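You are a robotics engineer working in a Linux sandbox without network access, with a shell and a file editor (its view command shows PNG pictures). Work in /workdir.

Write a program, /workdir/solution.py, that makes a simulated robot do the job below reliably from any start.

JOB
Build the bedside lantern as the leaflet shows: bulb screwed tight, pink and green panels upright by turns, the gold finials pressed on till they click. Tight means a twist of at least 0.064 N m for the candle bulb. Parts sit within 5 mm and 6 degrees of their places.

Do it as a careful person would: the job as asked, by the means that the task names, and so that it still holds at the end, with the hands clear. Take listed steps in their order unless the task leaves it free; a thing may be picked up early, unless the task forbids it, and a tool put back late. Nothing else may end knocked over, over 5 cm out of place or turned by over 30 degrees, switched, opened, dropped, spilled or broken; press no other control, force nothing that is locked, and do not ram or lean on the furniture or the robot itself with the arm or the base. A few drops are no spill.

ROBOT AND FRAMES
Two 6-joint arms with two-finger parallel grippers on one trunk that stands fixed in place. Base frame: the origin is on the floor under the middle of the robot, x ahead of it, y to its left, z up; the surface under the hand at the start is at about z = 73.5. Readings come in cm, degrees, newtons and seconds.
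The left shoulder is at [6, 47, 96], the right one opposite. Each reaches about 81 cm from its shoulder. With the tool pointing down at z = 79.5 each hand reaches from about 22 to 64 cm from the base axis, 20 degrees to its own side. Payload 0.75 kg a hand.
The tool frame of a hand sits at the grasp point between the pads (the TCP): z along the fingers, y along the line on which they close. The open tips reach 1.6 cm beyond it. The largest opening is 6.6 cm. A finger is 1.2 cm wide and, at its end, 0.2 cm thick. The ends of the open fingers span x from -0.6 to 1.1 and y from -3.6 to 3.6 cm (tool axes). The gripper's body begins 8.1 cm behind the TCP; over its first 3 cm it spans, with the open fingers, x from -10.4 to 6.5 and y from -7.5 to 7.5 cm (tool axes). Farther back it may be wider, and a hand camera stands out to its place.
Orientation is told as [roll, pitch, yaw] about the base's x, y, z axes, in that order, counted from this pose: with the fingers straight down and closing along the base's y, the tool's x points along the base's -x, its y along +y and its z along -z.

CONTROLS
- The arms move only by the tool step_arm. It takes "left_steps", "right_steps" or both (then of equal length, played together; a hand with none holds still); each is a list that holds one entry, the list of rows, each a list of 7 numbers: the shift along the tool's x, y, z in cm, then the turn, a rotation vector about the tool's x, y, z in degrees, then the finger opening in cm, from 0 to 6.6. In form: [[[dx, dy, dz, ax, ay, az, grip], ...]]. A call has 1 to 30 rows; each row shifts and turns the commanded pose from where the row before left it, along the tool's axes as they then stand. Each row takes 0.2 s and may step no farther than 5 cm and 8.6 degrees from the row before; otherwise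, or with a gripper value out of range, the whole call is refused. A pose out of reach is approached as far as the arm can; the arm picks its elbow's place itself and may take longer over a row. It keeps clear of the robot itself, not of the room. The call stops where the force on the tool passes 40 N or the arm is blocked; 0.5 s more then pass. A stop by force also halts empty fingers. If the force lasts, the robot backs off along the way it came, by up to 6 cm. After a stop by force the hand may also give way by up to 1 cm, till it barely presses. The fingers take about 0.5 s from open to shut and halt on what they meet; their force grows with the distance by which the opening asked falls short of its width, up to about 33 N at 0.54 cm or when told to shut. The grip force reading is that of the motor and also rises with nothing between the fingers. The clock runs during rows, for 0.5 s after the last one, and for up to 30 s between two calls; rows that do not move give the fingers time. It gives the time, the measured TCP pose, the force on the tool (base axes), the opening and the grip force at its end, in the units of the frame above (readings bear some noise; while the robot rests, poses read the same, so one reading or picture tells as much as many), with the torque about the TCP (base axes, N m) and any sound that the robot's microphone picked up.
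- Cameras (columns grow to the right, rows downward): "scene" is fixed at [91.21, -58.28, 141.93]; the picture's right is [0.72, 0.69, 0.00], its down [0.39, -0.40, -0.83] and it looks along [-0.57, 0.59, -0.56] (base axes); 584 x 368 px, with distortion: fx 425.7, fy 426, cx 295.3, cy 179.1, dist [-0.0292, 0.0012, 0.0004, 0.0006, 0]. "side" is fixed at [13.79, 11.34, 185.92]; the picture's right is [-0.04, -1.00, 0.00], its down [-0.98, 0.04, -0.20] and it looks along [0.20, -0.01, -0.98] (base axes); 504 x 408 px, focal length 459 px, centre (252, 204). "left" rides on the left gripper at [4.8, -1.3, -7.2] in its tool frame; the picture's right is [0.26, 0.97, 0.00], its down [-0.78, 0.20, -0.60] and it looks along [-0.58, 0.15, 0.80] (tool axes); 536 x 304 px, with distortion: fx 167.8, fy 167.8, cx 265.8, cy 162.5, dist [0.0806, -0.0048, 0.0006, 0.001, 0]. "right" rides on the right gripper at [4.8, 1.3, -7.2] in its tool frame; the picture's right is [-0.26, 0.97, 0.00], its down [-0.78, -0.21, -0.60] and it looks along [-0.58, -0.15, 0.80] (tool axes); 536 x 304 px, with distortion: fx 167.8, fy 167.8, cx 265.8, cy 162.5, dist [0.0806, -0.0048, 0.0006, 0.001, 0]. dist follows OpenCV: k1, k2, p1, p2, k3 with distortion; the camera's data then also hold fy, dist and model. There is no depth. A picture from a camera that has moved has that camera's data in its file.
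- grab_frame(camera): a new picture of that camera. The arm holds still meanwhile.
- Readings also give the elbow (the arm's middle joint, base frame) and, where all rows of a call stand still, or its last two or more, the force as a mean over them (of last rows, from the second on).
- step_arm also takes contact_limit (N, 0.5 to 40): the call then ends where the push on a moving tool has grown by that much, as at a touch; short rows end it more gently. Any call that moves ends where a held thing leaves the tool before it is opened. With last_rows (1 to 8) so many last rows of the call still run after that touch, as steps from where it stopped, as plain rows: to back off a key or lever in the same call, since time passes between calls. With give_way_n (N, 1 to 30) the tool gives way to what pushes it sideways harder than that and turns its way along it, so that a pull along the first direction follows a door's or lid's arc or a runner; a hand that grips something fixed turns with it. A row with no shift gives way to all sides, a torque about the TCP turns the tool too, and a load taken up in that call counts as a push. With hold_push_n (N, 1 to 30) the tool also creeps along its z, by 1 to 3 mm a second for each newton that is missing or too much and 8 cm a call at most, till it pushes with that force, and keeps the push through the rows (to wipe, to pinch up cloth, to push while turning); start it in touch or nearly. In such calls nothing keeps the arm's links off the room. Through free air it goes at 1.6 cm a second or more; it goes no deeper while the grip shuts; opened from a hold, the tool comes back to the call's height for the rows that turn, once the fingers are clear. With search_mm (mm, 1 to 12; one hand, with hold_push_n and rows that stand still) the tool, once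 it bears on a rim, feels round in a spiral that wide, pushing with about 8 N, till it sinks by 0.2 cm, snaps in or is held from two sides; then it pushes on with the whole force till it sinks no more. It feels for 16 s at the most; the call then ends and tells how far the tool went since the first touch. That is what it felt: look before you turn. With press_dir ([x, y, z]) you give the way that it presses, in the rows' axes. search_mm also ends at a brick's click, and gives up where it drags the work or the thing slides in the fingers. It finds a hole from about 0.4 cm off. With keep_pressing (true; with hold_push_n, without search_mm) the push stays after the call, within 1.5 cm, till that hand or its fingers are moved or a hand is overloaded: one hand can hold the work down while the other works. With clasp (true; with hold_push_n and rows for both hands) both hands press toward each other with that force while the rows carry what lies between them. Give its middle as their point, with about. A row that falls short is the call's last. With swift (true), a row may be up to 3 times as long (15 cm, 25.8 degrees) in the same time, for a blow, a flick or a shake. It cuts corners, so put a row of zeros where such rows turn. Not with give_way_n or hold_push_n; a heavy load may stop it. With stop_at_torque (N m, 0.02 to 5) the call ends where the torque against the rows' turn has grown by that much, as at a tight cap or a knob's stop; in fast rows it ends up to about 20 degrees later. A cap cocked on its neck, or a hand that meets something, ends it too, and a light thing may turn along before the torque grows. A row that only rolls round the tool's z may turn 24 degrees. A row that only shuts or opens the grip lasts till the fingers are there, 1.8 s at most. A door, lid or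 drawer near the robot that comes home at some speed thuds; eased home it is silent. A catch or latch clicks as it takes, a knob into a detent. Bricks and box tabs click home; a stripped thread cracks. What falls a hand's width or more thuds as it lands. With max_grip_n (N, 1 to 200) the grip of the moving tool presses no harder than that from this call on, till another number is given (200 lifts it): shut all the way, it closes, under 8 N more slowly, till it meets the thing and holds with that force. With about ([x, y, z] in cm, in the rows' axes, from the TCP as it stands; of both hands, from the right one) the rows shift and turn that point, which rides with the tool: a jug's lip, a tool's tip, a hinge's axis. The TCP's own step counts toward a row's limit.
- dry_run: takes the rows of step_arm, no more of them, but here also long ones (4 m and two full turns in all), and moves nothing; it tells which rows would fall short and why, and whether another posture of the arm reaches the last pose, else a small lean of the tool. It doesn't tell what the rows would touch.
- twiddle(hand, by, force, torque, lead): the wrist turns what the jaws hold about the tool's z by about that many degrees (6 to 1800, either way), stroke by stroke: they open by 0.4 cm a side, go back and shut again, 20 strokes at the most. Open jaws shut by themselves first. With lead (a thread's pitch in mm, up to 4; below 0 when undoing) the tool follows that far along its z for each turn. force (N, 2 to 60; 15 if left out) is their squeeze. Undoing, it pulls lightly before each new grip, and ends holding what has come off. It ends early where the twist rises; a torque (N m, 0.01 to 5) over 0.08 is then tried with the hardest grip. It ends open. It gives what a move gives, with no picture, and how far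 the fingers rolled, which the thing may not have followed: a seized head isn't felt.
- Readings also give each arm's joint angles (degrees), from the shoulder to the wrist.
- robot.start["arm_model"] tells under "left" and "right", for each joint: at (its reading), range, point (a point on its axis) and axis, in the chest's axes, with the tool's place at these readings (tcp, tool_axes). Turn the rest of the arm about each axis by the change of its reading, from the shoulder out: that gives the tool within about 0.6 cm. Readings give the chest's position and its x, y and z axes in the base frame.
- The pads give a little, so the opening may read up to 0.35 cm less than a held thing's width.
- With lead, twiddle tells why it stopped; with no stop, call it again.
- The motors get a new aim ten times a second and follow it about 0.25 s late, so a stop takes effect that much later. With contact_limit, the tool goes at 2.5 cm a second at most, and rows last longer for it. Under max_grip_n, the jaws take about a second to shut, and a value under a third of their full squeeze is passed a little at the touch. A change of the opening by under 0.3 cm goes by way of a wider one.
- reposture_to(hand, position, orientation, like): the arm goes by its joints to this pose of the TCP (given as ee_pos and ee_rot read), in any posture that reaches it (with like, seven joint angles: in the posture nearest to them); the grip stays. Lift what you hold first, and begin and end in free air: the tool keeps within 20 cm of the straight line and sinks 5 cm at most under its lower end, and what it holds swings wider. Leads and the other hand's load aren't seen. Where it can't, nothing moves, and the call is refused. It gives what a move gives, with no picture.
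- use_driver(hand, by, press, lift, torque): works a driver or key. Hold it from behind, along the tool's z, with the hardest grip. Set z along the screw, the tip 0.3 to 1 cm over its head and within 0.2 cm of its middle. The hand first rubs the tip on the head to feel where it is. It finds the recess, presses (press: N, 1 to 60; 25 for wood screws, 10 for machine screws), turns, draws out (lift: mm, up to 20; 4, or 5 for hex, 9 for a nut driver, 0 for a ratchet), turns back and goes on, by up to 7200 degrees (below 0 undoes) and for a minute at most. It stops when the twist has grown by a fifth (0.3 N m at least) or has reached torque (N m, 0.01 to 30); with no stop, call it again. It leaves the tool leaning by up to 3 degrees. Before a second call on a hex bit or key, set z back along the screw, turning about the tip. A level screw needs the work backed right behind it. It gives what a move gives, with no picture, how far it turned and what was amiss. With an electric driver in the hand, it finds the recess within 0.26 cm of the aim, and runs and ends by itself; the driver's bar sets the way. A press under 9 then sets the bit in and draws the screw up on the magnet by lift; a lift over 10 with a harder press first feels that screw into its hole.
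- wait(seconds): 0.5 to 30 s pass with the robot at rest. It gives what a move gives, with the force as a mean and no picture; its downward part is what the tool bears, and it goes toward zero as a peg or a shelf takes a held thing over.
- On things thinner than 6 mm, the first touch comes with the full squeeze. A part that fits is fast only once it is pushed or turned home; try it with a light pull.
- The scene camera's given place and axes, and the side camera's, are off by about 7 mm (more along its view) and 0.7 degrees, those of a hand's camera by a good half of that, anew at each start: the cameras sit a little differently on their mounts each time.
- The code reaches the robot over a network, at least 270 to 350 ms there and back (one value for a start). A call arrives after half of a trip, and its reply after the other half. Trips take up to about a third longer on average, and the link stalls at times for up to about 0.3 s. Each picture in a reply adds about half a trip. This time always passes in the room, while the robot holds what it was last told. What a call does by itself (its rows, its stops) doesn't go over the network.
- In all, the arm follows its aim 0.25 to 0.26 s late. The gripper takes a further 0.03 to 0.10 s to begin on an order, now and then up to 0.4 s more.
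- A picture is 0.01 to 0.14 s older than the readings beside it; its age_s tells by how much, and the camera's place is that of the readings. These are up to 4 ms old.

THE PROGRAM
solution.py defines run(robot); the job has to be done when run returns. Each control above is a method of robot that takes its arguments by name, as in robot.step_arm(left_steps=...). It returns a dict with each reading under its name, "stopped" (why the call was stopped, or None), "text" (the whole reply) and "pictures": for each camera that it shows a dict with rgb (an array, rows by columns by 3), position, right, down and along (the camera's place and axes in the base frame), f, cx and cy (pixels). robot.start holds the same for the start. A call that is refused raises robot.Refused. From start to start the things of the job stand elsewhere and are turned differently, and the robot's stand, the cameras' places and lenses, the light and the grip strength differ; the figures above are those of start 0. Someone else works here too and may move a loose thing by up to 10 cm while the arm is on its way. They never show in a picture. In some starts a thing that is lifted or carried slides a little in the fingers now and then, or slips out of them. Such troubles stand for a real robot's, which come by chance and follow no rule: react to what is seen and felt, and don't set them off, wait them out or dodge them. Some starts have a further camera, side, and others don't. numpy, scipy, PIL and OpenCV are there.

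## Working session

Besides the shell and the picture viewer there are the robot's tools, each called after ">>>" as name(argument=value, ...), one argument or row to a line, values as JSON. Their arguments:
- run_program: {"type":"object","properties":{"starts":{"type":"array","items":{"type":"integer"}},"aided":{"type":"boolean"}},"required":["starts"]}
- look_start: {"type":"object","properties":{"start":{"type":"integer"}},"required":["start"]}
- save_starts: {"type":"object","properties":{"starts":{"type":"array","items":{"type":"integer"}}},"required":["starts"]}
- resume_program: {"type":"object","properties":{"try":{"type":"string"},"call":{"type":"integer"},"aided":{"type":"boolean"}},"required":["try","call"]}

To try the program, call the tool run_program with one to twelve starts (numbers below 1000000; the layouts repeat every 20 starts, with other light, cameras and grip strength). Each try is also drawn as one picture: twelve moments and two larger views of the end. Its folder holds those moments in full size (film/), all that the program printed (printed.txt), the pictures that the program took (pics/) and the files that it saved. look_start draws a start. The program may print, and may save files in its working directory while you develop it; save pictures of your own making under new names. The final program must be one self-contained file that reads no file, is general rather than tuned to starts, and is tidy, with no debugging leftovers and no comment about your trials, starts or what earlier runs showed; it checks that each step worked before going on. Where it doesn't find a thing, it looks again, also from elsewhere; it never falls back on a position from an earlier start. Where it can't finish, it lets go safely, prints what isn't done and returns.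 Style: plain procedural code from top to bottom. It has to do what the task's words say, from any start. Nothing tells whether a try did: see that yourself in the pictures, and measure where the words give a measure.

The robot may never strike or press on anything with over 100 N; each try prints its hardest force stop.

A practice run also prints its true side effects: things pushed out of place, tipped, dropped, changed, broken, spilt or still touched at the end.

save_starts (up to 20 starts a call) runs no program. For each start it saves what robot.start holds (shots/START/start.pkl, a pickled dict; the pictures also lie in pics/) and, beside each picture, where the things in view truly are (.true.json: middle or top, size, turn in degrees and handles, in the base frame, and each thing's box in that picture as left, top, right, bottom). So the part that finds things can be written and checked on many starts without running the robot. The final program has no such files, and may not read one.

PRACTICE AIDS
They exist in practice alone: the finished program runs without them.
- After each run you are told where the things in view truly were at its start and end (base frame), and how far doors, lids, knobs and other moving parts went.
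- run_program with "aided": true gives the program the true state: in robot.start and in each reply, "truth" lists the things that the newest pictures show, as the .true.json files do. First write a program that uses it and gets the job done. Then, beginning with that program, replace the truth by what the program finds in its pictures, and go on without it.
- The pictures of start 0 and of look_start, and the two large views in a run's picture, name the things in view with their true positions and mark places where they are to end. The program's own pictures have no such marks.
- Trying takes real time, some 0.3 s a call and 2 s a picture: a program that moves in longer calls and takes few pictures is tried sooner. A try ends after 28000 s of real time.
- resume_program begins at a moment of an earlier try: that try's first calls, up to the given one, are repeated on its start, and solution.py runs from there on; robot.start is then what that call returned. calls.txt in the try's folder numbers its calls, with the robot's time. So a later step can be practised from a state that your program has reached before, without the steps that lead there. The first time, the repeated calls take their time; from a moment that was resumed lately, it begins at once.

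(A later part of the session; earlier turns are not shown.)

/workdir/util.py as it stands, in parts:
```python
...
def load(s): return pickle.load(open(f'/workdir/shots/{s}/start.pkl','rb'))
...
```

```bash
cd /workdir && cat src/p6.py
```

```text
# ---------------------------------------------------------------- choosing grasps

LIFT = shift(z=2.7)     # takes any part out of its seat
WIDTH = {"base": 2.68, "bulb": 3.54, "post": 1.4, "pink": 0.42, "green": 0.42, "crown": 2.3, "finial": 1.8}
DEPTH = {"base": 0.6, "bulb": 1.2, "post": 2.0, "pink": 1.4, "green": 1.4, "crown": 2.3, "finial": 1.2}
SYMMETRY = {"base": 20, "bulb": 20, "post": 20, "pink": 180, "green": 180, "crown": 60, "finial": 20}
GLASS_GRIP = 20


def grasps(height, beyond, tilts, turns=(0,)):
    """Tool poses in a part's frame: the pads meet its axis at this height, so far beyond the TCP."""
    return [shift(z=height) @ spin(angle) @ pitch(-tilt) @ DOWN @ shift(-0.1, 0, -beyond)
            for tilt in tilts for angle in turns]


GRASPS = {"base": grasps(4.5, 0.7, (0, 15, 28, 40)),
          "bulb": grasps(5.0, 0.5, (0, 15, 28, 40, 50)),
          "post": grasps(12, 0.7, (0, 10, 20, 30, 40)) + grasps(12, 1.3, (50, 60)),
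          "pink": grasps(13, 0.7, (0, 10, -10, 20, -20, 28)),
          "green": grasps(13, 0.7, (0, 10, -10, 20, -20, 28)),
          "crown": grasps(3.2, 0.3, (0, 15, 28, 40), (0, 30)),
          "finial": grasps(1.15, 0.9, (0, 15, 28, 40)) + grasps(1.15, 1.2, (48, 58))}


def kind_of(name):
    return name.split()[0]


def gape(kind):
    return WIDTH[kind] + 1.6


def strain(side, pose):
    """How awkward this pose is for an arm."""
    if not reachable(side, pose):
        return np.inf
    _, _, _, roll, bend, twist = joints_for(side, pose) / DEG
    return ((max(0, stretch(side, pose) - 56) / 4) ** 2 + (roll / 70) ** 2 + (twist / 200) ** 2
            + (max(0, 30 - bend) / 15) ** 2 + (8 * pose[2, 1]) ** 2)


def best_turn(side, kind, pose, grasp, cloud, bound=np.inf):
    """Of the turns that leave a part looking the same, the one that is easiest to handle at this pose.

    Gives the cost and the turn."""
    turns, best = turned(0, 360, SYMMETRY[kind]), (bound, None)
    strains = [max(strain(side, pose @ each @ grasp), strain(side, LIFT @ pose @ each @ grasp)) for each in turns]
    for k in np.argsort(strains):
        cost, hand = strains[k], pose @ turns[k] @ grasp
        if cost >= best[0] - 0.05:
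            break
        room = clearance(side, hand, outfit(gape(kind)), cloud)
        cost += max(0, 1 - room) ** 2 + 20 * max(0, 0.15 - min(room, lowest(hand, outfit(0)) - ground(pose[:3, 3])))
        if cost < best[0]:
            cost += way_up(side, LIFT @ hand, outfit(WIDTH[kind], (kind, inverse(grasp))), cloud)[0]
        if cost < best[0]:
            best = cost, turns[k]
    return best if best[1] is not None else (np.inf, None)


def seat_pose(seat):
    return pose_of(seat[0]) @ seat[1]


def offset_from(name, seat):
    """Where a part's foot is, seen from a seat, and by how many degrees it leans from it."""
    relative = inverse(seat_pose(seat)) @ pose_of(name)
    return relative[:3, 3], np.arccos(min(1, relative[2, 2])) / DEG


def occupant(seat):
    return next((name for name in bodies() if kind_of(name) in WIDTH and not carrier(name) and name != seat[0]
                 and length(offset_from(name, seat)[0] * [1, 1, 0.7]) < 1.4), None)


def best_move(kind, sources, seat, bound=12):
    """The easiest way to take one of the sources (name -> pose) to a seat: cost, side, name and grasp."""
    best, cloud = (bound, None, None, None), obstacles(occupant(seat), "base" * (kind == "base"))
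    clouds = {name: obstacles(name) for name in sources}
    for grasp, side in itertools.product(GRASPS[kind], SIDES):
        cost = 1.5 * (1 + grasp[2, 2])
        near = [name for name, pose in sources.items() if length(pose[:3, 3] - SHOULDER[side]) < 82]
        if near and cost < best[0]:
            cost += best_turn(side, kind, seat_pose(seat), grasp, cloud, best[0] - cost)[0]
        for name in near:
            if cost < best[0] - 0.05:
                more, each = best_turn(side, kind, sources[name], grasp, clouds[name], best[0] - cost)
                if each is not None:
                    best = cost + more, side, name, each @ grasp
    return best


def next_move(names, seat, relays):
    """Side, part, grasp and seat of the next move toward filling a seat, by way of a relay if need be."""
    kind, sources = kind_of(names[0]), {name: pose_of(name) for name in names}
    best = *best_move(kind, sources, seat), seat
    for relay in relays:
        if best[0] > 2.5:
            onward = 2 + best_move(kind, {"": seat_pose(relay)}, seat, best[0] - 2)[0]
            if onward < best[0]:
                cost, *move = best_move(kind, sources, relay, best[0] - onward)
                if move[0]:
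                    best = onward + cost, *move, relay
    note("plan", best[0], best[1], best[2], "relay" * (best[4] is not seat), best[1] and np.arccos(-best[3][2, 2]) / DEG)
    if best[1] is None:
        raise Trouble(f"there is no way to bring the {names[0]} to its place")
    return best[1:]


def free_spots(margin, room, count, *ignored):
    """Seats on the mat, well apart, with this much room round them: those nearest to both arms."""
    spots = np.array([[x, y, 0] for x in np.arange(margin - MAT_HALF[0], MAT_HALF[0] - margin, 1.5) for y in range(-30, 31)])
    world = apply(pose_of("mat"), spots)[:, :2]
    cloud = obstacles(*ignored)
    cost = np.maximum(*(length(world - SHOULDER[side][:2]) for side in SIDES))
    cost[KDTree(cloud[(cloud[:, 2] > MAT_TOP + 0.1) & (cloud[:, 2] < SAFE_HEIGHT), :2]).query(world)[0] < room] = np.inf
    seats = []
    while len(seats) < count and cost.min() < np.inf:
        seats.append(("mat", shift(*spots[np.argmin(cost)])))
        cost[length(spots - spots[np.argmin(cost)]) < 4] = np.inf
    return seats


# ---------------------------------------------------------------- picking and placing

NUDGES = [(0, 0), (0, 0), (0, 0.22), (0, -0.22), (0.2, 0), (-0.2, 0), (0, 0), (0.15, 0.35), (-0.15, -0.35)]
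SKEW = 20       # degrees by which a panel is turned out of line while it passes the posts and their sockets


def doubt(name):
    """The spread by which a thing may have shifted unseen."""
    if carrier(name):
        return np.array([0.35, 0, 0.5, 3, 5, 3] if name == "crown" else [0.35, 0, 0.5, 0, 5, 0])
    return np.array([0.5, 0.5, 0, 0, 0, 8] if loose(name) else [0.15, 0.15, 0.4, 3, 3, 2])


def refit(name, pictures):
    """Fits a thing anew, as if it had shifted, and keeps the fit if it is clearly better.  Tells whether it is."""
    saved, share = snapshot(), agreement([name], pictures)[1]
    loosen(name, doubt(name))
    for picture in pictures:
        learn_from(picture, [name])
    better = agreement([name], pictures)[1]
    note("again", name, share, better, known["mean"][things[name]["slot"]] - saved[0][things[name]["slot"]])
    if better < max(0.5, share + 0.12):
        go_back(saved)
    return better >= max(0.5, share + 0.12)


def inspect(robot, side, *names, free=True):
    """Looks, also with a hand that watches the base, and makes sure that things are where they are taken to be."""
    names = [name for name in names if name not in (None, "mat")]
    for name in names:
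        loosen(name, doubt(name) * (0.03 if carrier(name) else 0.1))
    cameras = [OTHER[side]] * ("base" in names and arms[OTHER[side]]["watching"]) + [side]
    pictures = [look(robot, camera, free) for camera in cameras]
    note("inspect", *["%s %.0f/%.2f" % (name, *picture["match"].get(name, (0, 0))) for name in names for picture in pictures])
    for name in names:
        matches = np.array([picture["match"].get(name, (0, 0)) for picture in pictures])
        due, met = matches[:, 0].sum(), matches.prod(1).sum()
        if kind_of(name) == "finial" and loose(name) and due > 8 and met < 0.85 * due:
            try_rests(name, pictures)
        if due < 8 or met > due * (0.8 if carrier(name) else 0.55) or (name == "bulb" and "base" in names):
            continue
        if not refit(name, pictures) and not carrier(name) and met < 0.3 * due / (1 + known["faint"].count(name)):
            known["faint"].append(name)
            raise Trouble(f"the {name} isn't where it was")


def reach_for(robot, side, name, grasp):
    """Brings the open hand round a part, from above and in stages, looking at each."""
    kind, planned = kind_of(name), pose_of(name) @ grasp
    parts = outfit(gape(kind))
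    make_room(robot, OTHER[side], pose_of(name)[:3, 3])
    cross(robot, side, way_up(side, planned, parts, obstacles())[1][-1], gape(kind))
    for stage in range(5):
        inspect(robot, side, name)
        goal = pose_of(name) @ grasp
        if length(rotation_of(inverse(planned) @ goal)) > 20 * DEG or stretch(side, goal) > REACH + 0.5:
            raise Trouble(f"the {name} doesn't lie as it seemed")
        miss = (inverse(goal) @ pose_of(side))[:3, 3]
        note("at", name, miss)
        if length(miss) < 0.25 or stage == 4:
            break
        path = way_up(side, goal, parts, obstacles())[1] if stage == 0 else [goal]
        follow(robot, side, path[:1:-1] or path[-1:], 1.2 if stage else 2.4)


def holding(side, kind):
    return 0.72 * WIDTH[kind] - 0.1 < arms[side]["opening"] < WIDTH[kind] + 0.3


def shut(robot, side, name):
    kind = kind_of(name)
    set_grip(robot, side, 0, max_grip_n=GLASS_GRIP if kind == "bulb" else 200)
    note("opening", arms[side]["opening"])
    if not holding(side, kind):
        set_grip(robot, side, gape(kind))
        raise Trouble(f"the fingers missed the {name}")


def open_up(robot, side, kind):
    """Eases the push, then opens the fingers."""
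    arm = arms[side]
    arm["way"] = np.zeros(6)
    rows = rows_to(side, command_for(side, arm["angles"]))
    arm["grip"] = gape(kind)
    play(robot, side, rows + [[0, 0, 0, 0, 0, 0, arm["grip"]]])


def check_load(robot, side, *others, free=True):
    name = arms[side]["held"]
    if not holding(side, kind_of(name)):
        raise Trouble(f"the {name} has slipped out of the fingers")
    inspect(robot, side, name, *others, free=free)


def take(robot, side, name, grasp):
    """Grips a part.  The pads centre it and square it up between them."""
    kind, parent = kind_of(name), things[name]["parent"]
    reach_for(robot, side, name, grasp)
    shut(robot, side, name)
    arms[side].update(held=name, origin=(parent, inverse(pose_of(parent)) @ pose_of(name)))
    miss = inverse(pose_of(side)) @ pose_of(name) @ grasp
    held = shift(*miss[:3, 3] * [1, 0, 1]) @ turn(rotation_of(miss) * [0, 1, kind not in PANELS]) @ inverse(grasp)
    spread = [0.08, 0.04, 0.08, 2, 2, 2] if kind == "crown" else [0.08, 0.04, 0.08, 0.4, 0.8, 0.5]
    declare(name, spread, kind, side, held, np.array([0, 0, 0.7]))


def pick(robot, side, name, grasp):
    take(robot, side, name, grasp)
    follow(robot, side, [LIFT @ pose_of(side)], 1.2)
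    check_load(robot, side)
    note("held", known["mean"][things[name]["slot"]])


def hand_at(side, target, height, skew=0):
    """Tool pose that has the held part at this height over a target pose."""
    return shift(z=height) @ target @ spin(skew) @ inverse(load_of(side)[1])


def bring(robot, side, seat):
    """Carries the held part to just over a seat.  Gives the seat, turned as the part is."""
    arm, name = arms[side], arms[side]["held"]
    kind = kind_of(name)
    if seat[0] == "base":
        watch(robot, OTHER[side])
    else:
        make_room(robot, OTHER[side], seat_pose(seat)[:3, 3])
    for stage in range(2):
        load, cloud = load_of(side), obstacles()
        each = best_turn(side, kind, seat_pose(seat), inverse(load[1]), cloud)[1]
        if each is None:
            known["goal"] = arm["origin"]
            raise Trouble(f"the {name} can't be brought to its place as it is held")
        hands = {skew: hand_at(side, seat_pose(seat) @ each, LIFT[2, 3], skew)
                 for skew in ((SKEW, -SKEW) if kind in PANELS else (0,))}
        arm["skew"] = min(hands, key=lambda skew: (strain(side, hands[skew]), stretch(side, hands[skew])))
        path = way_up(side, hands[arm["skew"]], outfit(WIDTH[kind], load), cloud)[1]
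        if stage == 0 or abs(joints_for(side, path[-1]) - arm["angles"]).max() > 10 * DEG:
            cross(robot, side, path[-1])
        if stage == 1:
            follow(robot, side, path[:1:-1] or path[-1:], 2.4)
        check_load(robot, side, seat[0])
    return seat[0], seat[1] @ each


def hover(robot, side, seat):
    """Brings the held part from above to just over a seat, and checks it there."""
    name, skew = arms[side]["held"], arms[side]["skew"]
    height = DEPTH[kind_of(name)] + (1.1 if skew else 0.6)
    for _ in range(3):
        heights = [height + 0.8] * int(offset_from(name, seat)[0][2] < height + 0.4) + [height]
        follow(robot, side, [hand_at(side, seat_pose(seat), each, skew) for each in heights], 0.9)
        check_load(robot, side, seat[0])
        foot, lean = offset_from(name, seat)
        note("hover", foot, lean, known["mean"][things[name]["slot"]])
        if length(foot[:2]) < 0.35 and foot[2] > height - 0.45:
            break


def square_up(robot, side, seat):
    """Takes a skewed panel down between two sockets and wiggles it into line; their round sides centre it."""
    def path(*steps):
        return [hand_at(side, seat_pose(seat) @ shift(along), 1.58, share * arms[side]["skew"]) for share, along in steps]
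    follow(robot, side, path((1, 0), (0.3, 0)), 0.7)
    note("skewed", offset_from(arms[side]["held"], seat)[0], arms[side]["force"])
    follow(robot, side, path((0.1, 0.25), (0, -0.25), (0, 0)), 0.25, True)
    note("square", offset_from(arms[side]["held"], seat)[0], arms[side]["force"])


def lower(robot, side, seat):
    """Lowers the held part in short steps, so that it can only bear lightly on a rim.  Tells if it went in."""
    name = arms[side]["held"]
    kind = kind_of(name)
    for k, height in enumerate((DEPTH[kind] - 0.4, DEPTH[kind] - 1, -0.2)):
        follow(robot, side, [hand_at(side, seat_pose(seat), height)], 0.5, k > 0)
        foot = offset_from(name, seat)[0]
        note("lower", height, foot, arms[side]["force"])
        if known["snapped"] or foot[2] > max(height + 0.27, DEPTH[kind] - 0.85):
            break
    return known["snapped"] or foot[2] < min(0.8, DEPTH[kind] - 0.5)


def press_home(robot, side):
    """Pushes the held finial on ever harder, till it snaps.  Tells whether it did."""
    for force in (7, 12, 17, 22):
        if not known["snapped"]:
            push(robot, side, force, pose_of(arms[side]["held"])[:3, 3])
            note("press", pose_of(arms[side]["held"])[:3, 3], arms[side]["force"])
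    return known["snapped"]


def insert(robot, side, seat):
    """Sets the held part into a seat.  Whenever it lands on the rim, it is looked at and tried anew."""
    name = arms[side]["held"]
    for nudge in NUDGES:
        nudge = apply(spin(heading(pose_of(side)[:3, 1]) - 90), [*nudge, 0])
        nudged = seat[0], shift(*nudge @ pose_of(seat[0])[:3, :3]) @ seat[1]
        hover(robot, side, nudged)
        if arms[side]["skew"]:
            square_up(robot, side, nudged)
        known["snapped"] = False
        if lower(robot, side, nudged) and (seat[0] != "crown" or press_home(robot, side)):
            return
        loosen(name, doubt(name) * [0.15, 0.2, 0.15, 0.2, 0.25, 0.2])
    known["goal"] = arms[side]["origin"]
    raise Trouble(f"the {name} doesn't go into its place")


def let_go(robot, side, seat):
    """Leaves the held part resting in a seat, takes the hand up and looks at the part."""
    name = arms[side]["held"]
    free = seat[0] in (None, "mat")
    pose = shift(*(inverse(pose_of(seat[0])) @ pose_of(name) - seat[1])[:2, 3] * free) @ seat[1]
    declare(name, [0.2, 0.2, 0.02, 0, 0, 2] if free else [0.08, 0.08, 0.25, 1.5, 1.5, 1.5], kind_of(name), seat[0], pose)
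    arms[side]["held"] = None
    open_up(robot, side, kind_of(name))
    if seat[0] == "crown" and known["snapped"]:
        known["done"].add(name)
    inspect(robot, side, name, seat[0], free=False)
    rise(robot, side)
    inspect(robot, side, name, seat[0])
    note("placed", name, *offset_from(name, seat))


def place(robot, side, seat):
    seat = bring(robot, side, seat)
    insert(robot, side, seat)
    let_go(robot, side, seat)


def press_again(robot, side, name, grasp, seat):
    """Presses home a finial that sits loose on its pin.  It is never pulled, as that could lift the crown."""
    known["snapped"] = False
    take(robot, side, name, grasp)
    press_home(robot, side)
    let_go(robot, side, (seat[0], seat[1] @ spin(heading((inverse(seat_pose(seat)) @ pose_of(name))[:3, 0]))))
```

```bash
cd /workdir && cat src/p7.py rec.py; cat nt.sh cpk.py ed.py
```

```text
# ---------------------------------------------------------------- looking round

COUNTS = {"base": 1, "crown": 1, "post": 6, "green": 3, "pink": 3, "bulb": 1, "ring": 1, "finial": 6}
NAMES = {kind: [f"{kind} {k + 1}" for k in range(count)] if count > 1 else [kind] for kind, count in COUNTS.items()}
HOLDERS = {"post": "cup", "pink": "stand", "green": "stand"}
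SEATS = {"bulb": [("base", shift(z=4.2))], "post": [("base", corner @ shift(z=2)) for corner in CORNERS],
         "pink": [("base", slot @ shift(z=2)) for slot in SLOTS], "crown": [("base", shift(z=15.76))],
         "finial": [("crown", corner @ shift(z=1.08)) for corner in CORNERS]}
SEATS["green"] = SEATS["pink"]
VIEWS = {"right": [(-12, -48), (0, -44), (-13, -31), (-2, -26), (-8, -8), (7, -12)],
         "left": [(-16, 30), (-6, 35), (3, 28), (-16, 16), (-6, 19), (4, 10), (-4, 0)]}


def find_mat(robot):
    """Finds the mat that the kit lies on; if need be, looks again with the hands held higher."""
    pictures = robot.start["pictures"]
    for _ in range(3):
        for pose in proposals("mat", [prepare(pictures[camera], camera) for camera in pictures], turned(-15, 15.1, 1.5)):
            declare("mat", [1.5, 1.5, 0, 0, 0, 1.5], "mat", None, pose)
            return
        for side in SIDES:
            follow(robot, side, [leaned(side, shift(z=6) @ pose_of(side), pose_of(side)[:3, 3] - 300 * Z)])
        pictures = {camera: robot.grab_frame(camera=camera)["pictures"][camera] for camera in pictures}
    raise Trouble("the kit wasn't found")


def missing():
    return [name for kind in WIDTH for name in NAMES[kind] if name not in things]


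def free_seats(kind):
    return [seat for seat in SEATS.get(kind, []) if present(seat[0]) and not occupant(seat)]


def review(pictures):
    """Brings what is known up to date with these pictures: drops what has gone, and seeks what is missing."""
    angles = {side: arms[side]["angles"] for side in SIDES}
    for name in [name for names in NAMES.values() for name in names]:
        if present(name) and not carrier(name) and name not in known["done"]:
            due, share = agreement([name], pictures)
            if due > (12 if loose(name) else 30) and share < 0.45 * due / (due + 5):
                note("gone", name, due, share)
                del things[name]
    for _ in range(2):
        for kind, names in NAMES.items():
            wanted = [name for name in names if name not in things]
            if wanted:
                find(wanted, pictures, free_seats(kind))
            for name in filter(present, wanted):
                if kind == "finial" and loose(name) and agreement([name], pictures)[1] < 0.9:
                    try_rests(name, pictures)
                if kind in HOLDERS and f"holder of {name}" not in things:
                    declare(f"holder of {name}", [0.1, 0.1, 0, 0, 0, 1], HOLDERS[kind], None, pose_of(name))
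    for side in SIDES:
        set_angles(side, angles[side])
    note("missing", missing())


def take_views(robot, side, points, distance):
    park(robot, OTHER[side])
    pictures = []
    for point in points:
        cross(robot, side, view_of(side, point, distance), None if arms[side]["held"] else 6.6)
        pictures.append(look(robot, side))
    return pictures


def survey(robot, count):
    """Looks over the whole kit, each time from other places, and a second time if something is missing."""
    pictures = []
    for offset in (ring_of(4 * (count > 0), 0, 1, 137 * count), ring_of(4, 0, 1, 137 * count + 200)):
        for side, views in VIEWS.items():
            pictures += take_views(robot, side, apply(pose_of("mat"), [[x, y, 0] for x, y in views]) + offset, 38)
        review(pictures)
        if not missing():
            break


def look_round(robot, spot):
    """Looks closely at what is round a spot."""
    side = min(SIDES, key=lambda side: length(spot - SHOULDER[side]))
    points = np.array([[spot[0] + x, spot[1] + y, MAT_TOP] for x, y in ((-7, -9), (2, -8), (2, 8), (-7, 9))])
    review(take_views(robot, side, points, 35))


# ---------------------------------------------------------------- the job

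THREAD = 0.255      # cm that the bulb sinks in a turn
ROUNDS = 8


def farthest_first(seats, side):
    return sorted(seats, key=lambda seat: -length(seat_pose(seat)[:3, 3] - SHOULDER[side]))


def sits(kind, seat):
    """Whether a seat holds a part of this kind as it should."""
    name = occupant(seat)
    if name is None or kind_of(name) != kind or (kind == "finial" and name not in known["done"]):
        return False
    foot, lean = offset_from(name, seat)
    return length(foot[:2]) < 0.45 and foot[2] < 0.45 and lean < 5.5


def fill(robot, kind, seats):
    """Fills these seats, one after the other, with parts of a kind, and then looks whether all sit well."""
    if all(sits(kind, seat) for seat in seats):
        return
    for k, seat in enumerate(seats):
        for tries in itertools.count():
            if sits(kind, seat):
                break
            checkpoint()
            names = [name for name in filter(present, NAMES[kind])
                     if name not in map(occupant, seats[:k]) and name not in known["done"]]
            if not names or tries > 4:
                raise Trouble(f"no {kind} could be put in its place")
            side = next((side for side in SIDES if arms[side]["held"]), None)
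            if side:
                place(robot, side, known["goal"])
            elif kind == "finial" and occupant(seat):
                press_again(robot, *next_move([occupant(seat)], seat, []))
            else:
                relays = free_spots(2, 6, 5) if kind == "finial" else [other for other in free_seats(kind) if other is not seat]
                side, name, grasp, known["goal"] = next_move([occupant(seat)] if occupant(seat) else names, seat, relays)
                pick(robot, side, name, grasp)
                place(robot, side, known["goal"])
    if kind != "bulb":
        look_round(robot, seat_pose(SEATS["bulb"][0])[:3, 3])
    note("sits", [(occupant(seat), *offset_from(occupant(seat), seat)) for seat in seats if occupant(seat)])
    if not all(sits(kind, seat) for seat in seats):
        raise Trouble(f"a {kind} doesn't sit as it should")


def put_back(robot):
    """Sets what the hands hold back where it came from."""
    for side in SIDES:
        if arms[side]["held"]:
            place(robot, side, arms[side]["origin"])


def draw_base_near(robot):
    """Slides the empty base to where both arms can work on it, if it stands far off."""
    def remoteness(pose):
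        return max(length(pose[:2, 3] - SHOULDER[side][:2]) + 6 * (side == "left") for side in SIDES)
    spots = free_spots(9.5, 11.5, 1, "base")
    if len(family("base")) > 1 or not spots or remoteness(pose_of("base")) < max(69, remoteness(seat_pose(spots[0])) + 2):
        return
    put_back(robot)
    side, _, grasp, goal = next_move(["base"], spots[0], [])
    reach_for(robot, side, "base", grasp)
    shut(robot, side, "base")
    start, way = pose_of(side), (seat_pose(goal) - pose_of("base"))[:3, 3] * [1, 1, 0]
    follow(robot, side, [shift(*way * k / 4) @ start for k in range(1, 5)], 0.6)
    things["base"]["pivot"] = things["base"]["pivot"] + (pose_of(side) - start)[:3, 3] * [1, 1, 0]
    loosen("base", doubt("base"))
    open_up(robot, side, "base")
    inspect(robot, side, "base", free=False)
    rise(robot, side)
    inspect(robot, side, "base")
    note("drawn", pose_of("base")[:3, 3], seat_pose(goal)[:3, 3])


def stroke(robot, side):
    """Turns the gripped bulb on, pressing it lightly, till the twist rises.  Gives the degrees turned."""
    arm = arms[side]
    push(robot, side, 4, pose_of(side)[:3, 3])
    before, step = arm["angles"][5], shift(z=THREAD * 8 / 360) @ spin(8)
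    rows = [row for _ in range(30) for row in rows_to(side, arm["command"] @ step)]
    reply = call(robot, "step_arm", **{side + "_steps": [rows]}, stop_at_torque=0.1)
    if reply["stopped"]:
        resume_control(robot, side)
    note("stroke", (arm["angles"][5] - before) / DEG, reply[side + "_moment"], arm["force"], arm["opening"])
    return (arm["angles"][5] - before) / DEG * SIGN[side]


def tighten(robot):
    """Screws the bulb in, stroke by stroke, till it has sunk and twice won't turn on."""
    checkpoint()
    side = min(SIDES, key=lambda side: length(pose_of("base")[:3, 3] - SHOULDER[side]))
    seat, stops = SEATS["bulb"][0], 0

    def start_pose():
        axis = apply(seat_pose(seat), [0, 0, offset_from("bulb", seat)[0][2] + 5.5])
        return leaned(side, hand_over(side, axis, 0, 120), axis)

    reach_for(robot, side, "bulb", inverse(pose_of("bulb")) @ start_pose())
    for _ in range(12):
        shut(robot, side, "bulb")
        degrees = stroke(robot, side)
        open_up(robot, side, "bulb")
        things["bulb"]["pivot"] = things["bulb"]["pivot"] - Z * THREAD * degrees / 360
        loosen("base", [0.2, 0.2, 0, 0, 0, 8])
        follow(robot, side, [start_pose()], 3.6)
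        inspect(robot, side, "bulb", "base")
        stops = stops + 1 if degrees < (200 if stops == 0 else 60) else 0
        note("bulb", *offset_from("bulb", seat), pose_of("base")[:2, 3], heading(pose_of("base")[:3, 0]))
        if stops >= 2 and offset_from("bulb", seat)[0][2] < -0.5:
            known["done"].add("bulb")
            rise(robot, side)
            return
        follow(robot, side, [start_pose()], 1.2)
    raise Trouble("the bulb doesn't get tight")


def panel_seats(kind):
    """Every other slot: pink begins with the slot that is hardest to reach."""
    farthest = farthest_first(SEATS[kind], "left")[0]
    first = known.setdefault("first slot", [seat is farthest for seat in SEATS[kind]].index(True))
    return farthest_first(SEATS[kind][(first + PANELS.index(kind)) % 2::2], "left")


def build(robot):
    """Takes the leaflet's steps in their order, passing over what is done."""
    if not present("base"):
        raise Trouble("the base wasn't found")
    if "bulb" not in known["done"]:
        draw_base_near(robot)
        fill(robot, "bulb", SEATS["bulb"])
        tighten(robot)
    if "crown" not in known["done"]:
        fill(robot, "post", farthest_first(SEATS["post"], "left"))
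        for kind in PANELS:
            fill(robot, kind, panel_seats(kind))
        fill(robot, "crown", SEATS["crown"])
        known["done"].add("crown")
    if not present("crown"):
        raise Trouble("the crown isn't to be seen")
    fill(robot, "finial", farthest_first(SEATS["finial"], "right"))


def draw_back(robot):
    """Takes the hands up, clear of everything, and forgets what has slipped out of them."""
    for side in SIDES:
        name = arms[side]["held"]
        if name and not holding(side, kind_of(name)):
            arms[side]["held"] = None
            del things[name]
        elif name and kind_of(name) == "finial":
            for seat in free_seats("finial"):
                if arms[side]["held"] and length(offset_from(name, seat)[0]) < 0.5:
                    let_go(robot, side, seat)
        elif not name and arms[side]["grip"] == 0:
            set_grip(robot, side, min(6.6, arms[side]["opening"] + 1.6))
        rise(robot, side)


def recover(robot, count):
    """After a trouble: finds out anew where things are."""
    spot = pose_of(known["busy"])[:3, 3]
    draw_back(robot)
    look_round(robot, spot)
    if missing():
        survey(robot, count)
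    for side in SIDES:
        if arms[side]["held"]:
            loosen(arms[side]["held"], 0.3 * doubt(arms[side]["held"]))


def set_down(robot, side):
    """Lays what a hand holds on a free part of the mat."""
    spots = free_spots(4, 8, 1) or free_spots(2, 2, 1)
    parts = outfit(arms[side]["opening"], load_of(side))
    path = rising(side, leaned(side, hand_over(side, seat_pose(spots[0])[:3, 3] + 15 * Z), seat_pose(spots[0])[:3, 3]), parts, 0)
    cross(robot, side, path[-1])
    follow(robot, side, [shift(z=MAT_TOP - lowest(path[0], parts)) @ path[0]], 1.0)
    name, arms[side]["held"] = arms[side]["held"], None
    del things[name]
    open_up(robot, side, kind_of(name))


def wind_up(robot):
    """Sets down what is still held, and takes the hands clear."""
    try:
        draw_back(robot)
        put_back(robot)
    except Trouble as trouble:
        print(f"While putting a part back: {trouble}.")
    for side in SIDES:
        try:
            if arms[side]["held"]:
                set_down(robot, side)
            park(robot, side)
        except Trouble as trouble:
            print(f"While taking the {side} hand clear: {trouble}.")


def not_done():
    """The steps of the job that aren't known to be done."""
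    steps = ["bulb"] * ("bulb" not in known["done"])
    for kind in ("post", *PANELS, "crown", "finial"):
        if sum(present(seat[0]) and sits(kind, seat) for seat in SEATS[kind]) < COUNTS[kind]:
            steps.append(kind)
    return steps


def run(robot):
    set_up(robot.start)
    for count in range(ROUNDS):
        try:
            if "mat" not in things:
                for side in SIDES:
                    resume_control(robot, side)
                find_mat(robot)
                survey(robot, 0)
            else:
                recover(robot, count)
            build(robot)
            break
        except Trouble as trouble:
            note("TROUBLE", trouble)
            print(f"Trouble: {trouble}.")
    if "mat" in things:
        wind_up(robot)
    print("Not done: " + ", ".join(not_done()) + "." if not_done() else "The lantern is built.")


import pickle, time, copy, traceback, base64, zlib
LOG = []
_CP = {}
def _strip(reply):
    out = dict(reply)
    if "pictures" in out:
        out["pictures"] = {k: {**p, "rgb": cv2.imencode(".png", p["rgb"], [cv2.IMWRITE_PNG_COMPRESSION, 1])[1]} for k, p in out["pictures"].items()}
    return out
def _snap():
    return dict(mean=known["mean"].copy(), sd=np.sqrt(abs(np.diag(known["cov"]))), things=copy.deepcopy(things), arms=copy.deepcopy(arms))
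def note(*a):
    with np.printoptions(precision=2, suppress=True, linewidth=200):
        line = "[%d %.0fs] " % (len(LOG) - 1, _T[0]) + " ".join(("%.2f" % x) if isinstance(x, (float, np.floating)) else str(x) for x in a)
    with open("notes.txt", "a") as f: f.write(line + "\n")
_T = [0]; _T0 = [0]; CAP = 1650
def checkpoint():
    _CP[len(LOG) - 1] = zlib.compress(pickle.dumps((known, things, arms)))
    note("CHECKPOINT")
class Spy:
    def __init__(self, robot):
        self._r = robot; self.start = robot.start; self.Refused = robot.Refused
        LOG.append(dict(name="start", kw={}, out=_strip(robot.start)))
    def __getattr__(self, name):
        def f(**kw):
            pre = copy.deepcopy(arms)
            if _T[0] - _T0[0] > CAP or time.process_time() > 600: raise RuntimeError("dev cap")
            try: out = getattr(self._r, name)(**kw)
            except self._r.Refused as e:
                note("REFUSED", name, e); raise
            LOG.append(dict(name=name, kw=kw, out=_strip(out), arms=pre))
            _T[0] = out.get("time", _T[0])
            odd = [l for l in out.get("text", "").split("\n") if not l.startswith(("left_", "right_", "chest", "time", "left joints", "right joints"))] if name != "grab_frame" else []
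            if odd: note(name, odd)
            return out
        return f
_look = look
def look(robot, side, *a, **k):
    before = known["mean"].copy()
    picture = _look(robot, side, *a, **k)
    LOG[-1]["snaps"] = {side: dict(_snap(), before=before, match=picture.get("match"))}
    return picture
_run = run
def run(robot):
    t = time.process_time()
    try:
        robot = Spy(robot)
        if "RESUME" in globals():
            LOG.extend([dict(name="", kw={}, out={})] * RESUME[0])
            kn, th, ar = pickle.loads(zlib.decompress(base64.b64decode(RESUME[1])))
            things.update(th); arms.update(ar); known.update(kn)
            globals().get("experiment", build)(robot)
        else: _run(robot)
    except Exception:
        note(traceback.format_exc()); print(traceback.format_exc()[-200:])
    finally:
        note("cpu", time.process_time() - t)
        pickle.dump(LOG, open("log.pkl", "wb"))
        pickle.dump(_CP, open("cp.pkl", "wb"))
#!/bin/bash
# nt.sh RUN START from to [exclude-regex]
grep -v "find\|paper\|CHECK${5:+\\|$5}" runs/$(printf %03d $1)_start$2/notes.txt | awk -F'[][ ]' -v a=$3 -v b=$4 '$2>=a && $2<=b' | sed 's/array//g; s/np.float64//g; s/  */ /g; s/\[ /[/g' | cut -c1-140
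from dev import *
import zlib
def resume(r,s,c):
    cp=pickle.load(open(glob.glob('runs/%03d_start%d*'%(r,s))[0]+'/cp.pkl','rb'))
    c=max(k for k in cp if k<=c)
    kn,th,ar=pickle.loads(zlib.decompress(cp[c])); things.clear(); things.update(th); arms.update(ar); known.update(kn); return c
def show(kind=''):
    for n in bodies():
        if n.startswith(kind) and 'finger' not in n: P=pose_of(n); print(n,things[n]['parent'],P[:3,3],'z',P[:3,2],'head %.0f'%heading(P[:3,0]))
if __name__=='__main__':
    print(resume(*map(int,sys.argv[1:4]))); show(sys.argv[4] if len(sys.argv)>4 else '')
def sub(f,a,b):
    f='src/%s.py'%f; s=open(f).read(); assert s.count(a)==1,(f,a,s.count(a)); open(f,'w').write(s.replace(a,b))
def between(f,a,b,new):
    f='src/%s.py'%f; s=open(f).read(); assert s.count(a)==1,(f,a,s.count(a)); i=s.index(a); j=s.index(b,i) if b else len(s); open(f,'w').write(s[:i]+new+s[j:])
```

```bash
cd /workdir && ls runs/014_start*/ | head -30; for s in 44 48; do echo == $s; grep -n "TROUBLE" runs/014_start$s/notes.txt | head -3; done; grep -n "rests" runs/014_start44/notes.txt | head -40
```

```text
runs/014_start40/:
calls.txt
cp.pkl
film.png
notes.txt
printed.txt
solution.py

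runs/014_start42/:
calls.txt
cp.pkl
film.png
notes.txt
printed.txt
solution.py

runs/014_start43/:
calls.txt
cp.pkl
film.png
notes.txt
printed.txt
solution.py

runs/014_start44/:
calls.txt
cp.pkl
film.png
notes.txt
printed.txt
== 44
614:[692 1225s] TROUBLE the finial 3 doesn't lie as it seemed
647:[726 1281s] TROUBLE the finial 3 doesn't lie as it seemed
658:[740 1303s] TROUBLE the finial 3 doesn't lie as it seemed
== 48
635:[712 1223s] TROUBLE the finial 3 doesn't lie as it seemed
688:[768 1316s] TROUBLE the finial 3 doesn't lie as it seemed
699:[782 1339s] TROUBLE the finial 3 doesn't lie as it seemed
314:[333 600s] rests finial 6 0.59 [-0.44  0.9   0.  ]
610:[690 1222s] rests finial 3 0.60 [0. 0. 1.]
613:[692 1225s] rests finial 3 0.58 [ 0.71 -0.71  0.  ]
645:[726 1281s] rests finial 3 0.71 [0. 0. 1.]
656:[740 1303s] rests finial 3 0.57 [ 0.66 -0.75  0.  ]
663:[751 1322s] rests finial 3 0.71 [0. 0. 1.]
673:[765 1343s] rests finial 3 0.60 [ 0.75 -0.67  0.  ]
680:[776 1361s] rests finial 3 0.70 [0. 0. 1.]
689:[788 1380s] rests finial 3 0.63 [0. 0. 1.]
692:[790 1383s] rests finial 3 0.59 [ 0.75 -0.66  0.  ]
699:[801 1401s] rests finial 3 0.71 [0. 0. 1.]
```

View /workdir/runs/014_start44/film.png

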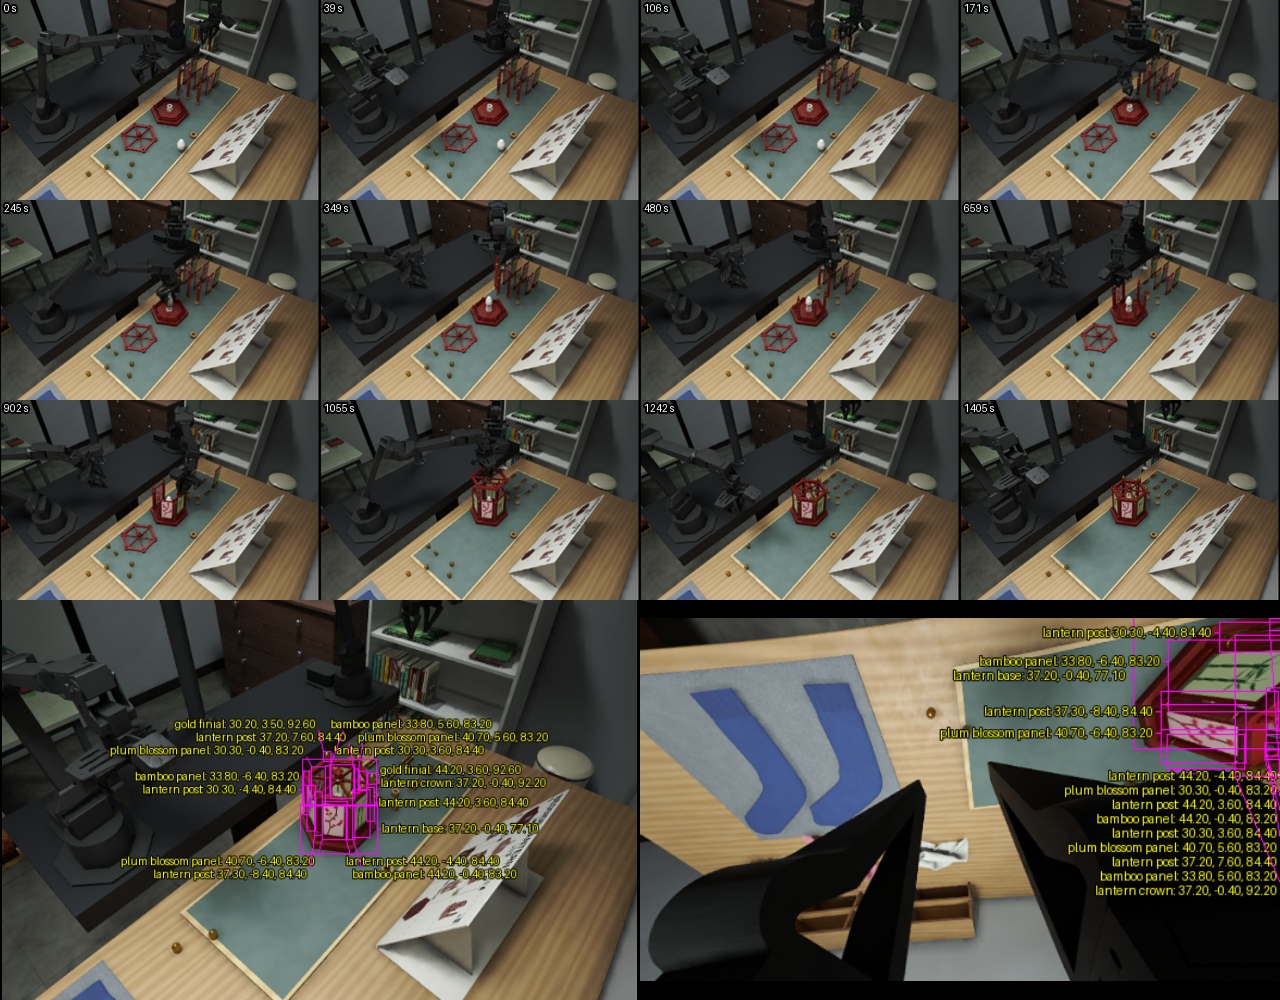

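```bash
cd /workdir && ./nt.sh 14 44 683 745; python cpk.py 14 44 690 finial;  python cpk.py 14 44 730 finial; python cpk.py 14 44 730 mat
```

```text
[684 1210s] inspect finial 4 27/0.55 crown 128/0.70
[686 1213s] inspect finial 4 23/0.55 crown 98/0.82
[686 1213s] placed finial 4 [-0.03 -0.06 0.13] 0.67
[686 1213s] plan 1.55 right finial 3 0.00
[688 1218s] inspect finial 3 16/0.90
[688 1218s] at finial 3 [-0.06 0.09 -22.42]
[690 1222s] inspect finial 3 24/0.68
[690 1222s] rests finial 3 0.60 [0. 0. 1.]
[690 1222s] at finial 3 [0.04 0.1 -3.04]
[692 1225s] inspect finial 3 28/0.57
[692 1225s] rests finial 3 0.58 [0.71 -0.71 0. ]
[692 1225s] TROUBLE the finial 3 doesn't lie as it seemed
[701 1239s] missing []
[701 1239s] plan 1.53 right finial 5 0.00
[703 1242s] inspect finial 5 14/1.00
[703 1242s] at finial 5 [-0.04 -0.05 -22.51]
[705 1246s] inspect finial 5 24/1.00
[705 1246s] at finial 5 [-0.06 0.02 -3.11]
[707 1248s] inspect finial 5 29/1.00
[707 1248s] at finial 5 [0.09 -0. 0.06]
[708 1250s] opening 1.71
[710 1252s] inspect finial 5 24/0.78
[710 1252s] again finial 5 0.64 0.63 [0.04 0. -0.07 0.02 0.21 0. ]
[710 1252s] held [-0. -0.01 -0.04 0.03 0.21 0. ]
[713 1260s] inspect finial 5 22/0.75 crown 227/0.79
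[713 1260s] again finial 5 0.60 0.62 [0.05 -0. -0.14 0.01 1.48 -0. ]
[715 1262s] inspect finial 5 21/0.67 crown 232/0.79
[715 1262s] again finial 5 0.55 0.58 [0.04 0. -0.09 0.02 0.9 0. ]
[717 1265s] inspect finial 5 25/0.68 crown 260/0.79
[717 1265s] again finial 5 0.57 0.61 [0.03 0. -0.07 -0. 1.86 0. ]
[717 1265s] hover [-0.01 -0.09 1.67] 0.37 [0.03 -0. -0.11 0.07 0.61 0.02]
[718 1268s] lower 0.80 [-0.05 -0.02 1.01] [6.4 13. 1.4]
[719 1270s] lower 0.20 [-0.01 0.04 0.51] [7.4 15.2 2.9]
[720 1271s] step_arm ['heard: snap']
[720 1271s] press [30.36 3.14 91.33] [-1.4 -4.6 8. ]
[722 1272s] inspect finial 5 27/0.76 crown 228/0.78
[724 1275s] inspect finial 5 19/0.99 crown 248/0.79
[724 1275s] placed finial 5 [-0.08 0. 0.08] 0.56
[724 1275s] plan 1.54 right finial 3 48.00
[726 1281s] inspect finial 3 10/0.51
[726 1281s] rests finial 3 0.71 [0. 0. 1.]
[726 1281s] again finial 3 0.71 0.71 [-0.02 -0. 0. 0. 0. 0.02]
[726 1281s] TROUBLE the finial 3 doesn't lie as it seemed
[734 1293s] missing []
[734 1293s] plan 0.86 right finial 3 0.00
[736 1297s] inspect finial 3 14/0.90
[736 1297s] at finial 3 [-0.02 -0.07 -22.52]
[738 1300s] inspect finial 3 24/0.89
[738 1300s] at finial 3 [-0.07 0.06 -3.13]
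[740 1303s] inspect finial 3 28/0.50
[740 1303s] rests finial 3 0.57 [0.66 -0.75 0. ]
[740 1303s] again finial 3 0.57 0.55 [0.01 -0. -0. 0. 0. -0.02]
[740 1303s] TROUBLE the finial 3 doesn't lie as it seemed
686
finial 1 crown [44.35  2.94 91.35] z [0.   0.01 1.  ] head -170
finial 2 crown [37.47  7.05 91.36] z [ 0.   -0.01  1.  ] head -50
finial 3 None [ 32.89 -49.87  73.5 ] z [0. 0. 1.] head -5
finial 4 crown [44.26 -4.97 91.4 ] z [0.   0.01 1.  ] head -30
finial 5 None [ 29.34 -35.85  74.41] z [0. 0. 1.] head -3
finial 6 None [56.28 -6.58 75.26] z [-0.37  0.93  0.  ] head 112
724
finial 1 crown [44.38  2.96 91.31] z [-0.    0.01  1.  ] head -170
finial 2 crown [37.52  7.13 91.24] z [0.   0.01 1.  ] head -51
finial 3 None [ 32.26 -49.07  74.36] z [ 0.67 -0.74  0.  ] head -48
finial 4 crown [44.29 -4.95 91.34] z [0.01 0.02 1.  ] head -30
finial 5 crown [30.46  3.16 91.31] z [0.   0.01 1.  ] head 29
finial 6 None [56.27 -6.59 75.25] z [-0.37  0.93  0.  ] head 112
724
mat None [42.63 -0.57 74.4 ] z [0. 0. 1.] head -1
```

```bash
cd /workdir && cat > tf.py <<'E'
import json,glob,sys
for s in range(20):
    fs=sorted(glob.glob(f'shots/{s}/pics/*.true.json')) or sorted(glob.glob(f'shots/{s}/*.true.json'))
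    seen={}
    for f in fs:
        d=json.load(open(f))
        d=d if isinstance(d,list) else d.get('things',d)
        for t in d:
            if 'finial' in str(t.get('name','')) or 'bulb' in str(t.get('name','')):
                seen[str(t.get('middle'))]=t
    print(s,[ (t['name'][:6],t.get('middle'),t.get('size')) for t in seen.values()])
E
ls shots | head -50 | tr '\n' ' '; ls shots/0 shots/0/pics; python tf.py | cut -c1-600
```

```text
0 1 10 11 12 13 14 15 16 17 18 19 2 3 4 5 6 7 8 9 shots/0:
pics
start.pkl

shots/0/pics:
000_left.json
000_left.png
000_left.true.json
000_right.json
000_right.png
000_right.true.json
000_scene.json
000_scene.png
000_scene.true.json
000_side.json
000_side.png
000_side.true.json
0 [('gold f', None, [1.9, 1.9, 2.4])]
1 [('gold f', None, [1.9, 1.9, 2.4])]
2 [('gold f', None, [1.9, 1.9, 2.4])]
3 [('gold f', None, [1.9, 1.9, 2.4])]
4 [('gold f', None, [1.9, 1.9, 2.4])]
5 [('gold f', None, [1.9, 1.9, 2.4])]
6 [('gold f', None, [1.9, 1.9, 2.4])]
7 [('gold f', None, [1.9, 1.9, 2.4])]
8 [('gold f', None, [1.9, 1.9, 2.4])]
9 [('gold f', None, [1.9, 1.9, 2.4])]
10 [('gold f', None, [1.9, 1.9, 2.4])]
11 [('gold f', None, [1.9, 1.9, 2.4])]
12 [('gold f', None, [1.9, 1.9, 2.4])]
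13 [('gold f', None, [1.9, 1.9, 2.4])]
14 [('gold f', None, [1.9, 1.9, 2.4])]
15 [('gold f', None, [1.9, 1.9, 2.4])]
16 [('gold f', None, [1.9, 1.9, 2.4])]
17 [('gold f', None, [1.9, 1.9, 2.4])]
18 [('gold f', None, [1.9, 1.9, 2.4])]
19 [('gold f', None, [1.9, 1.9, 2.4])]
```

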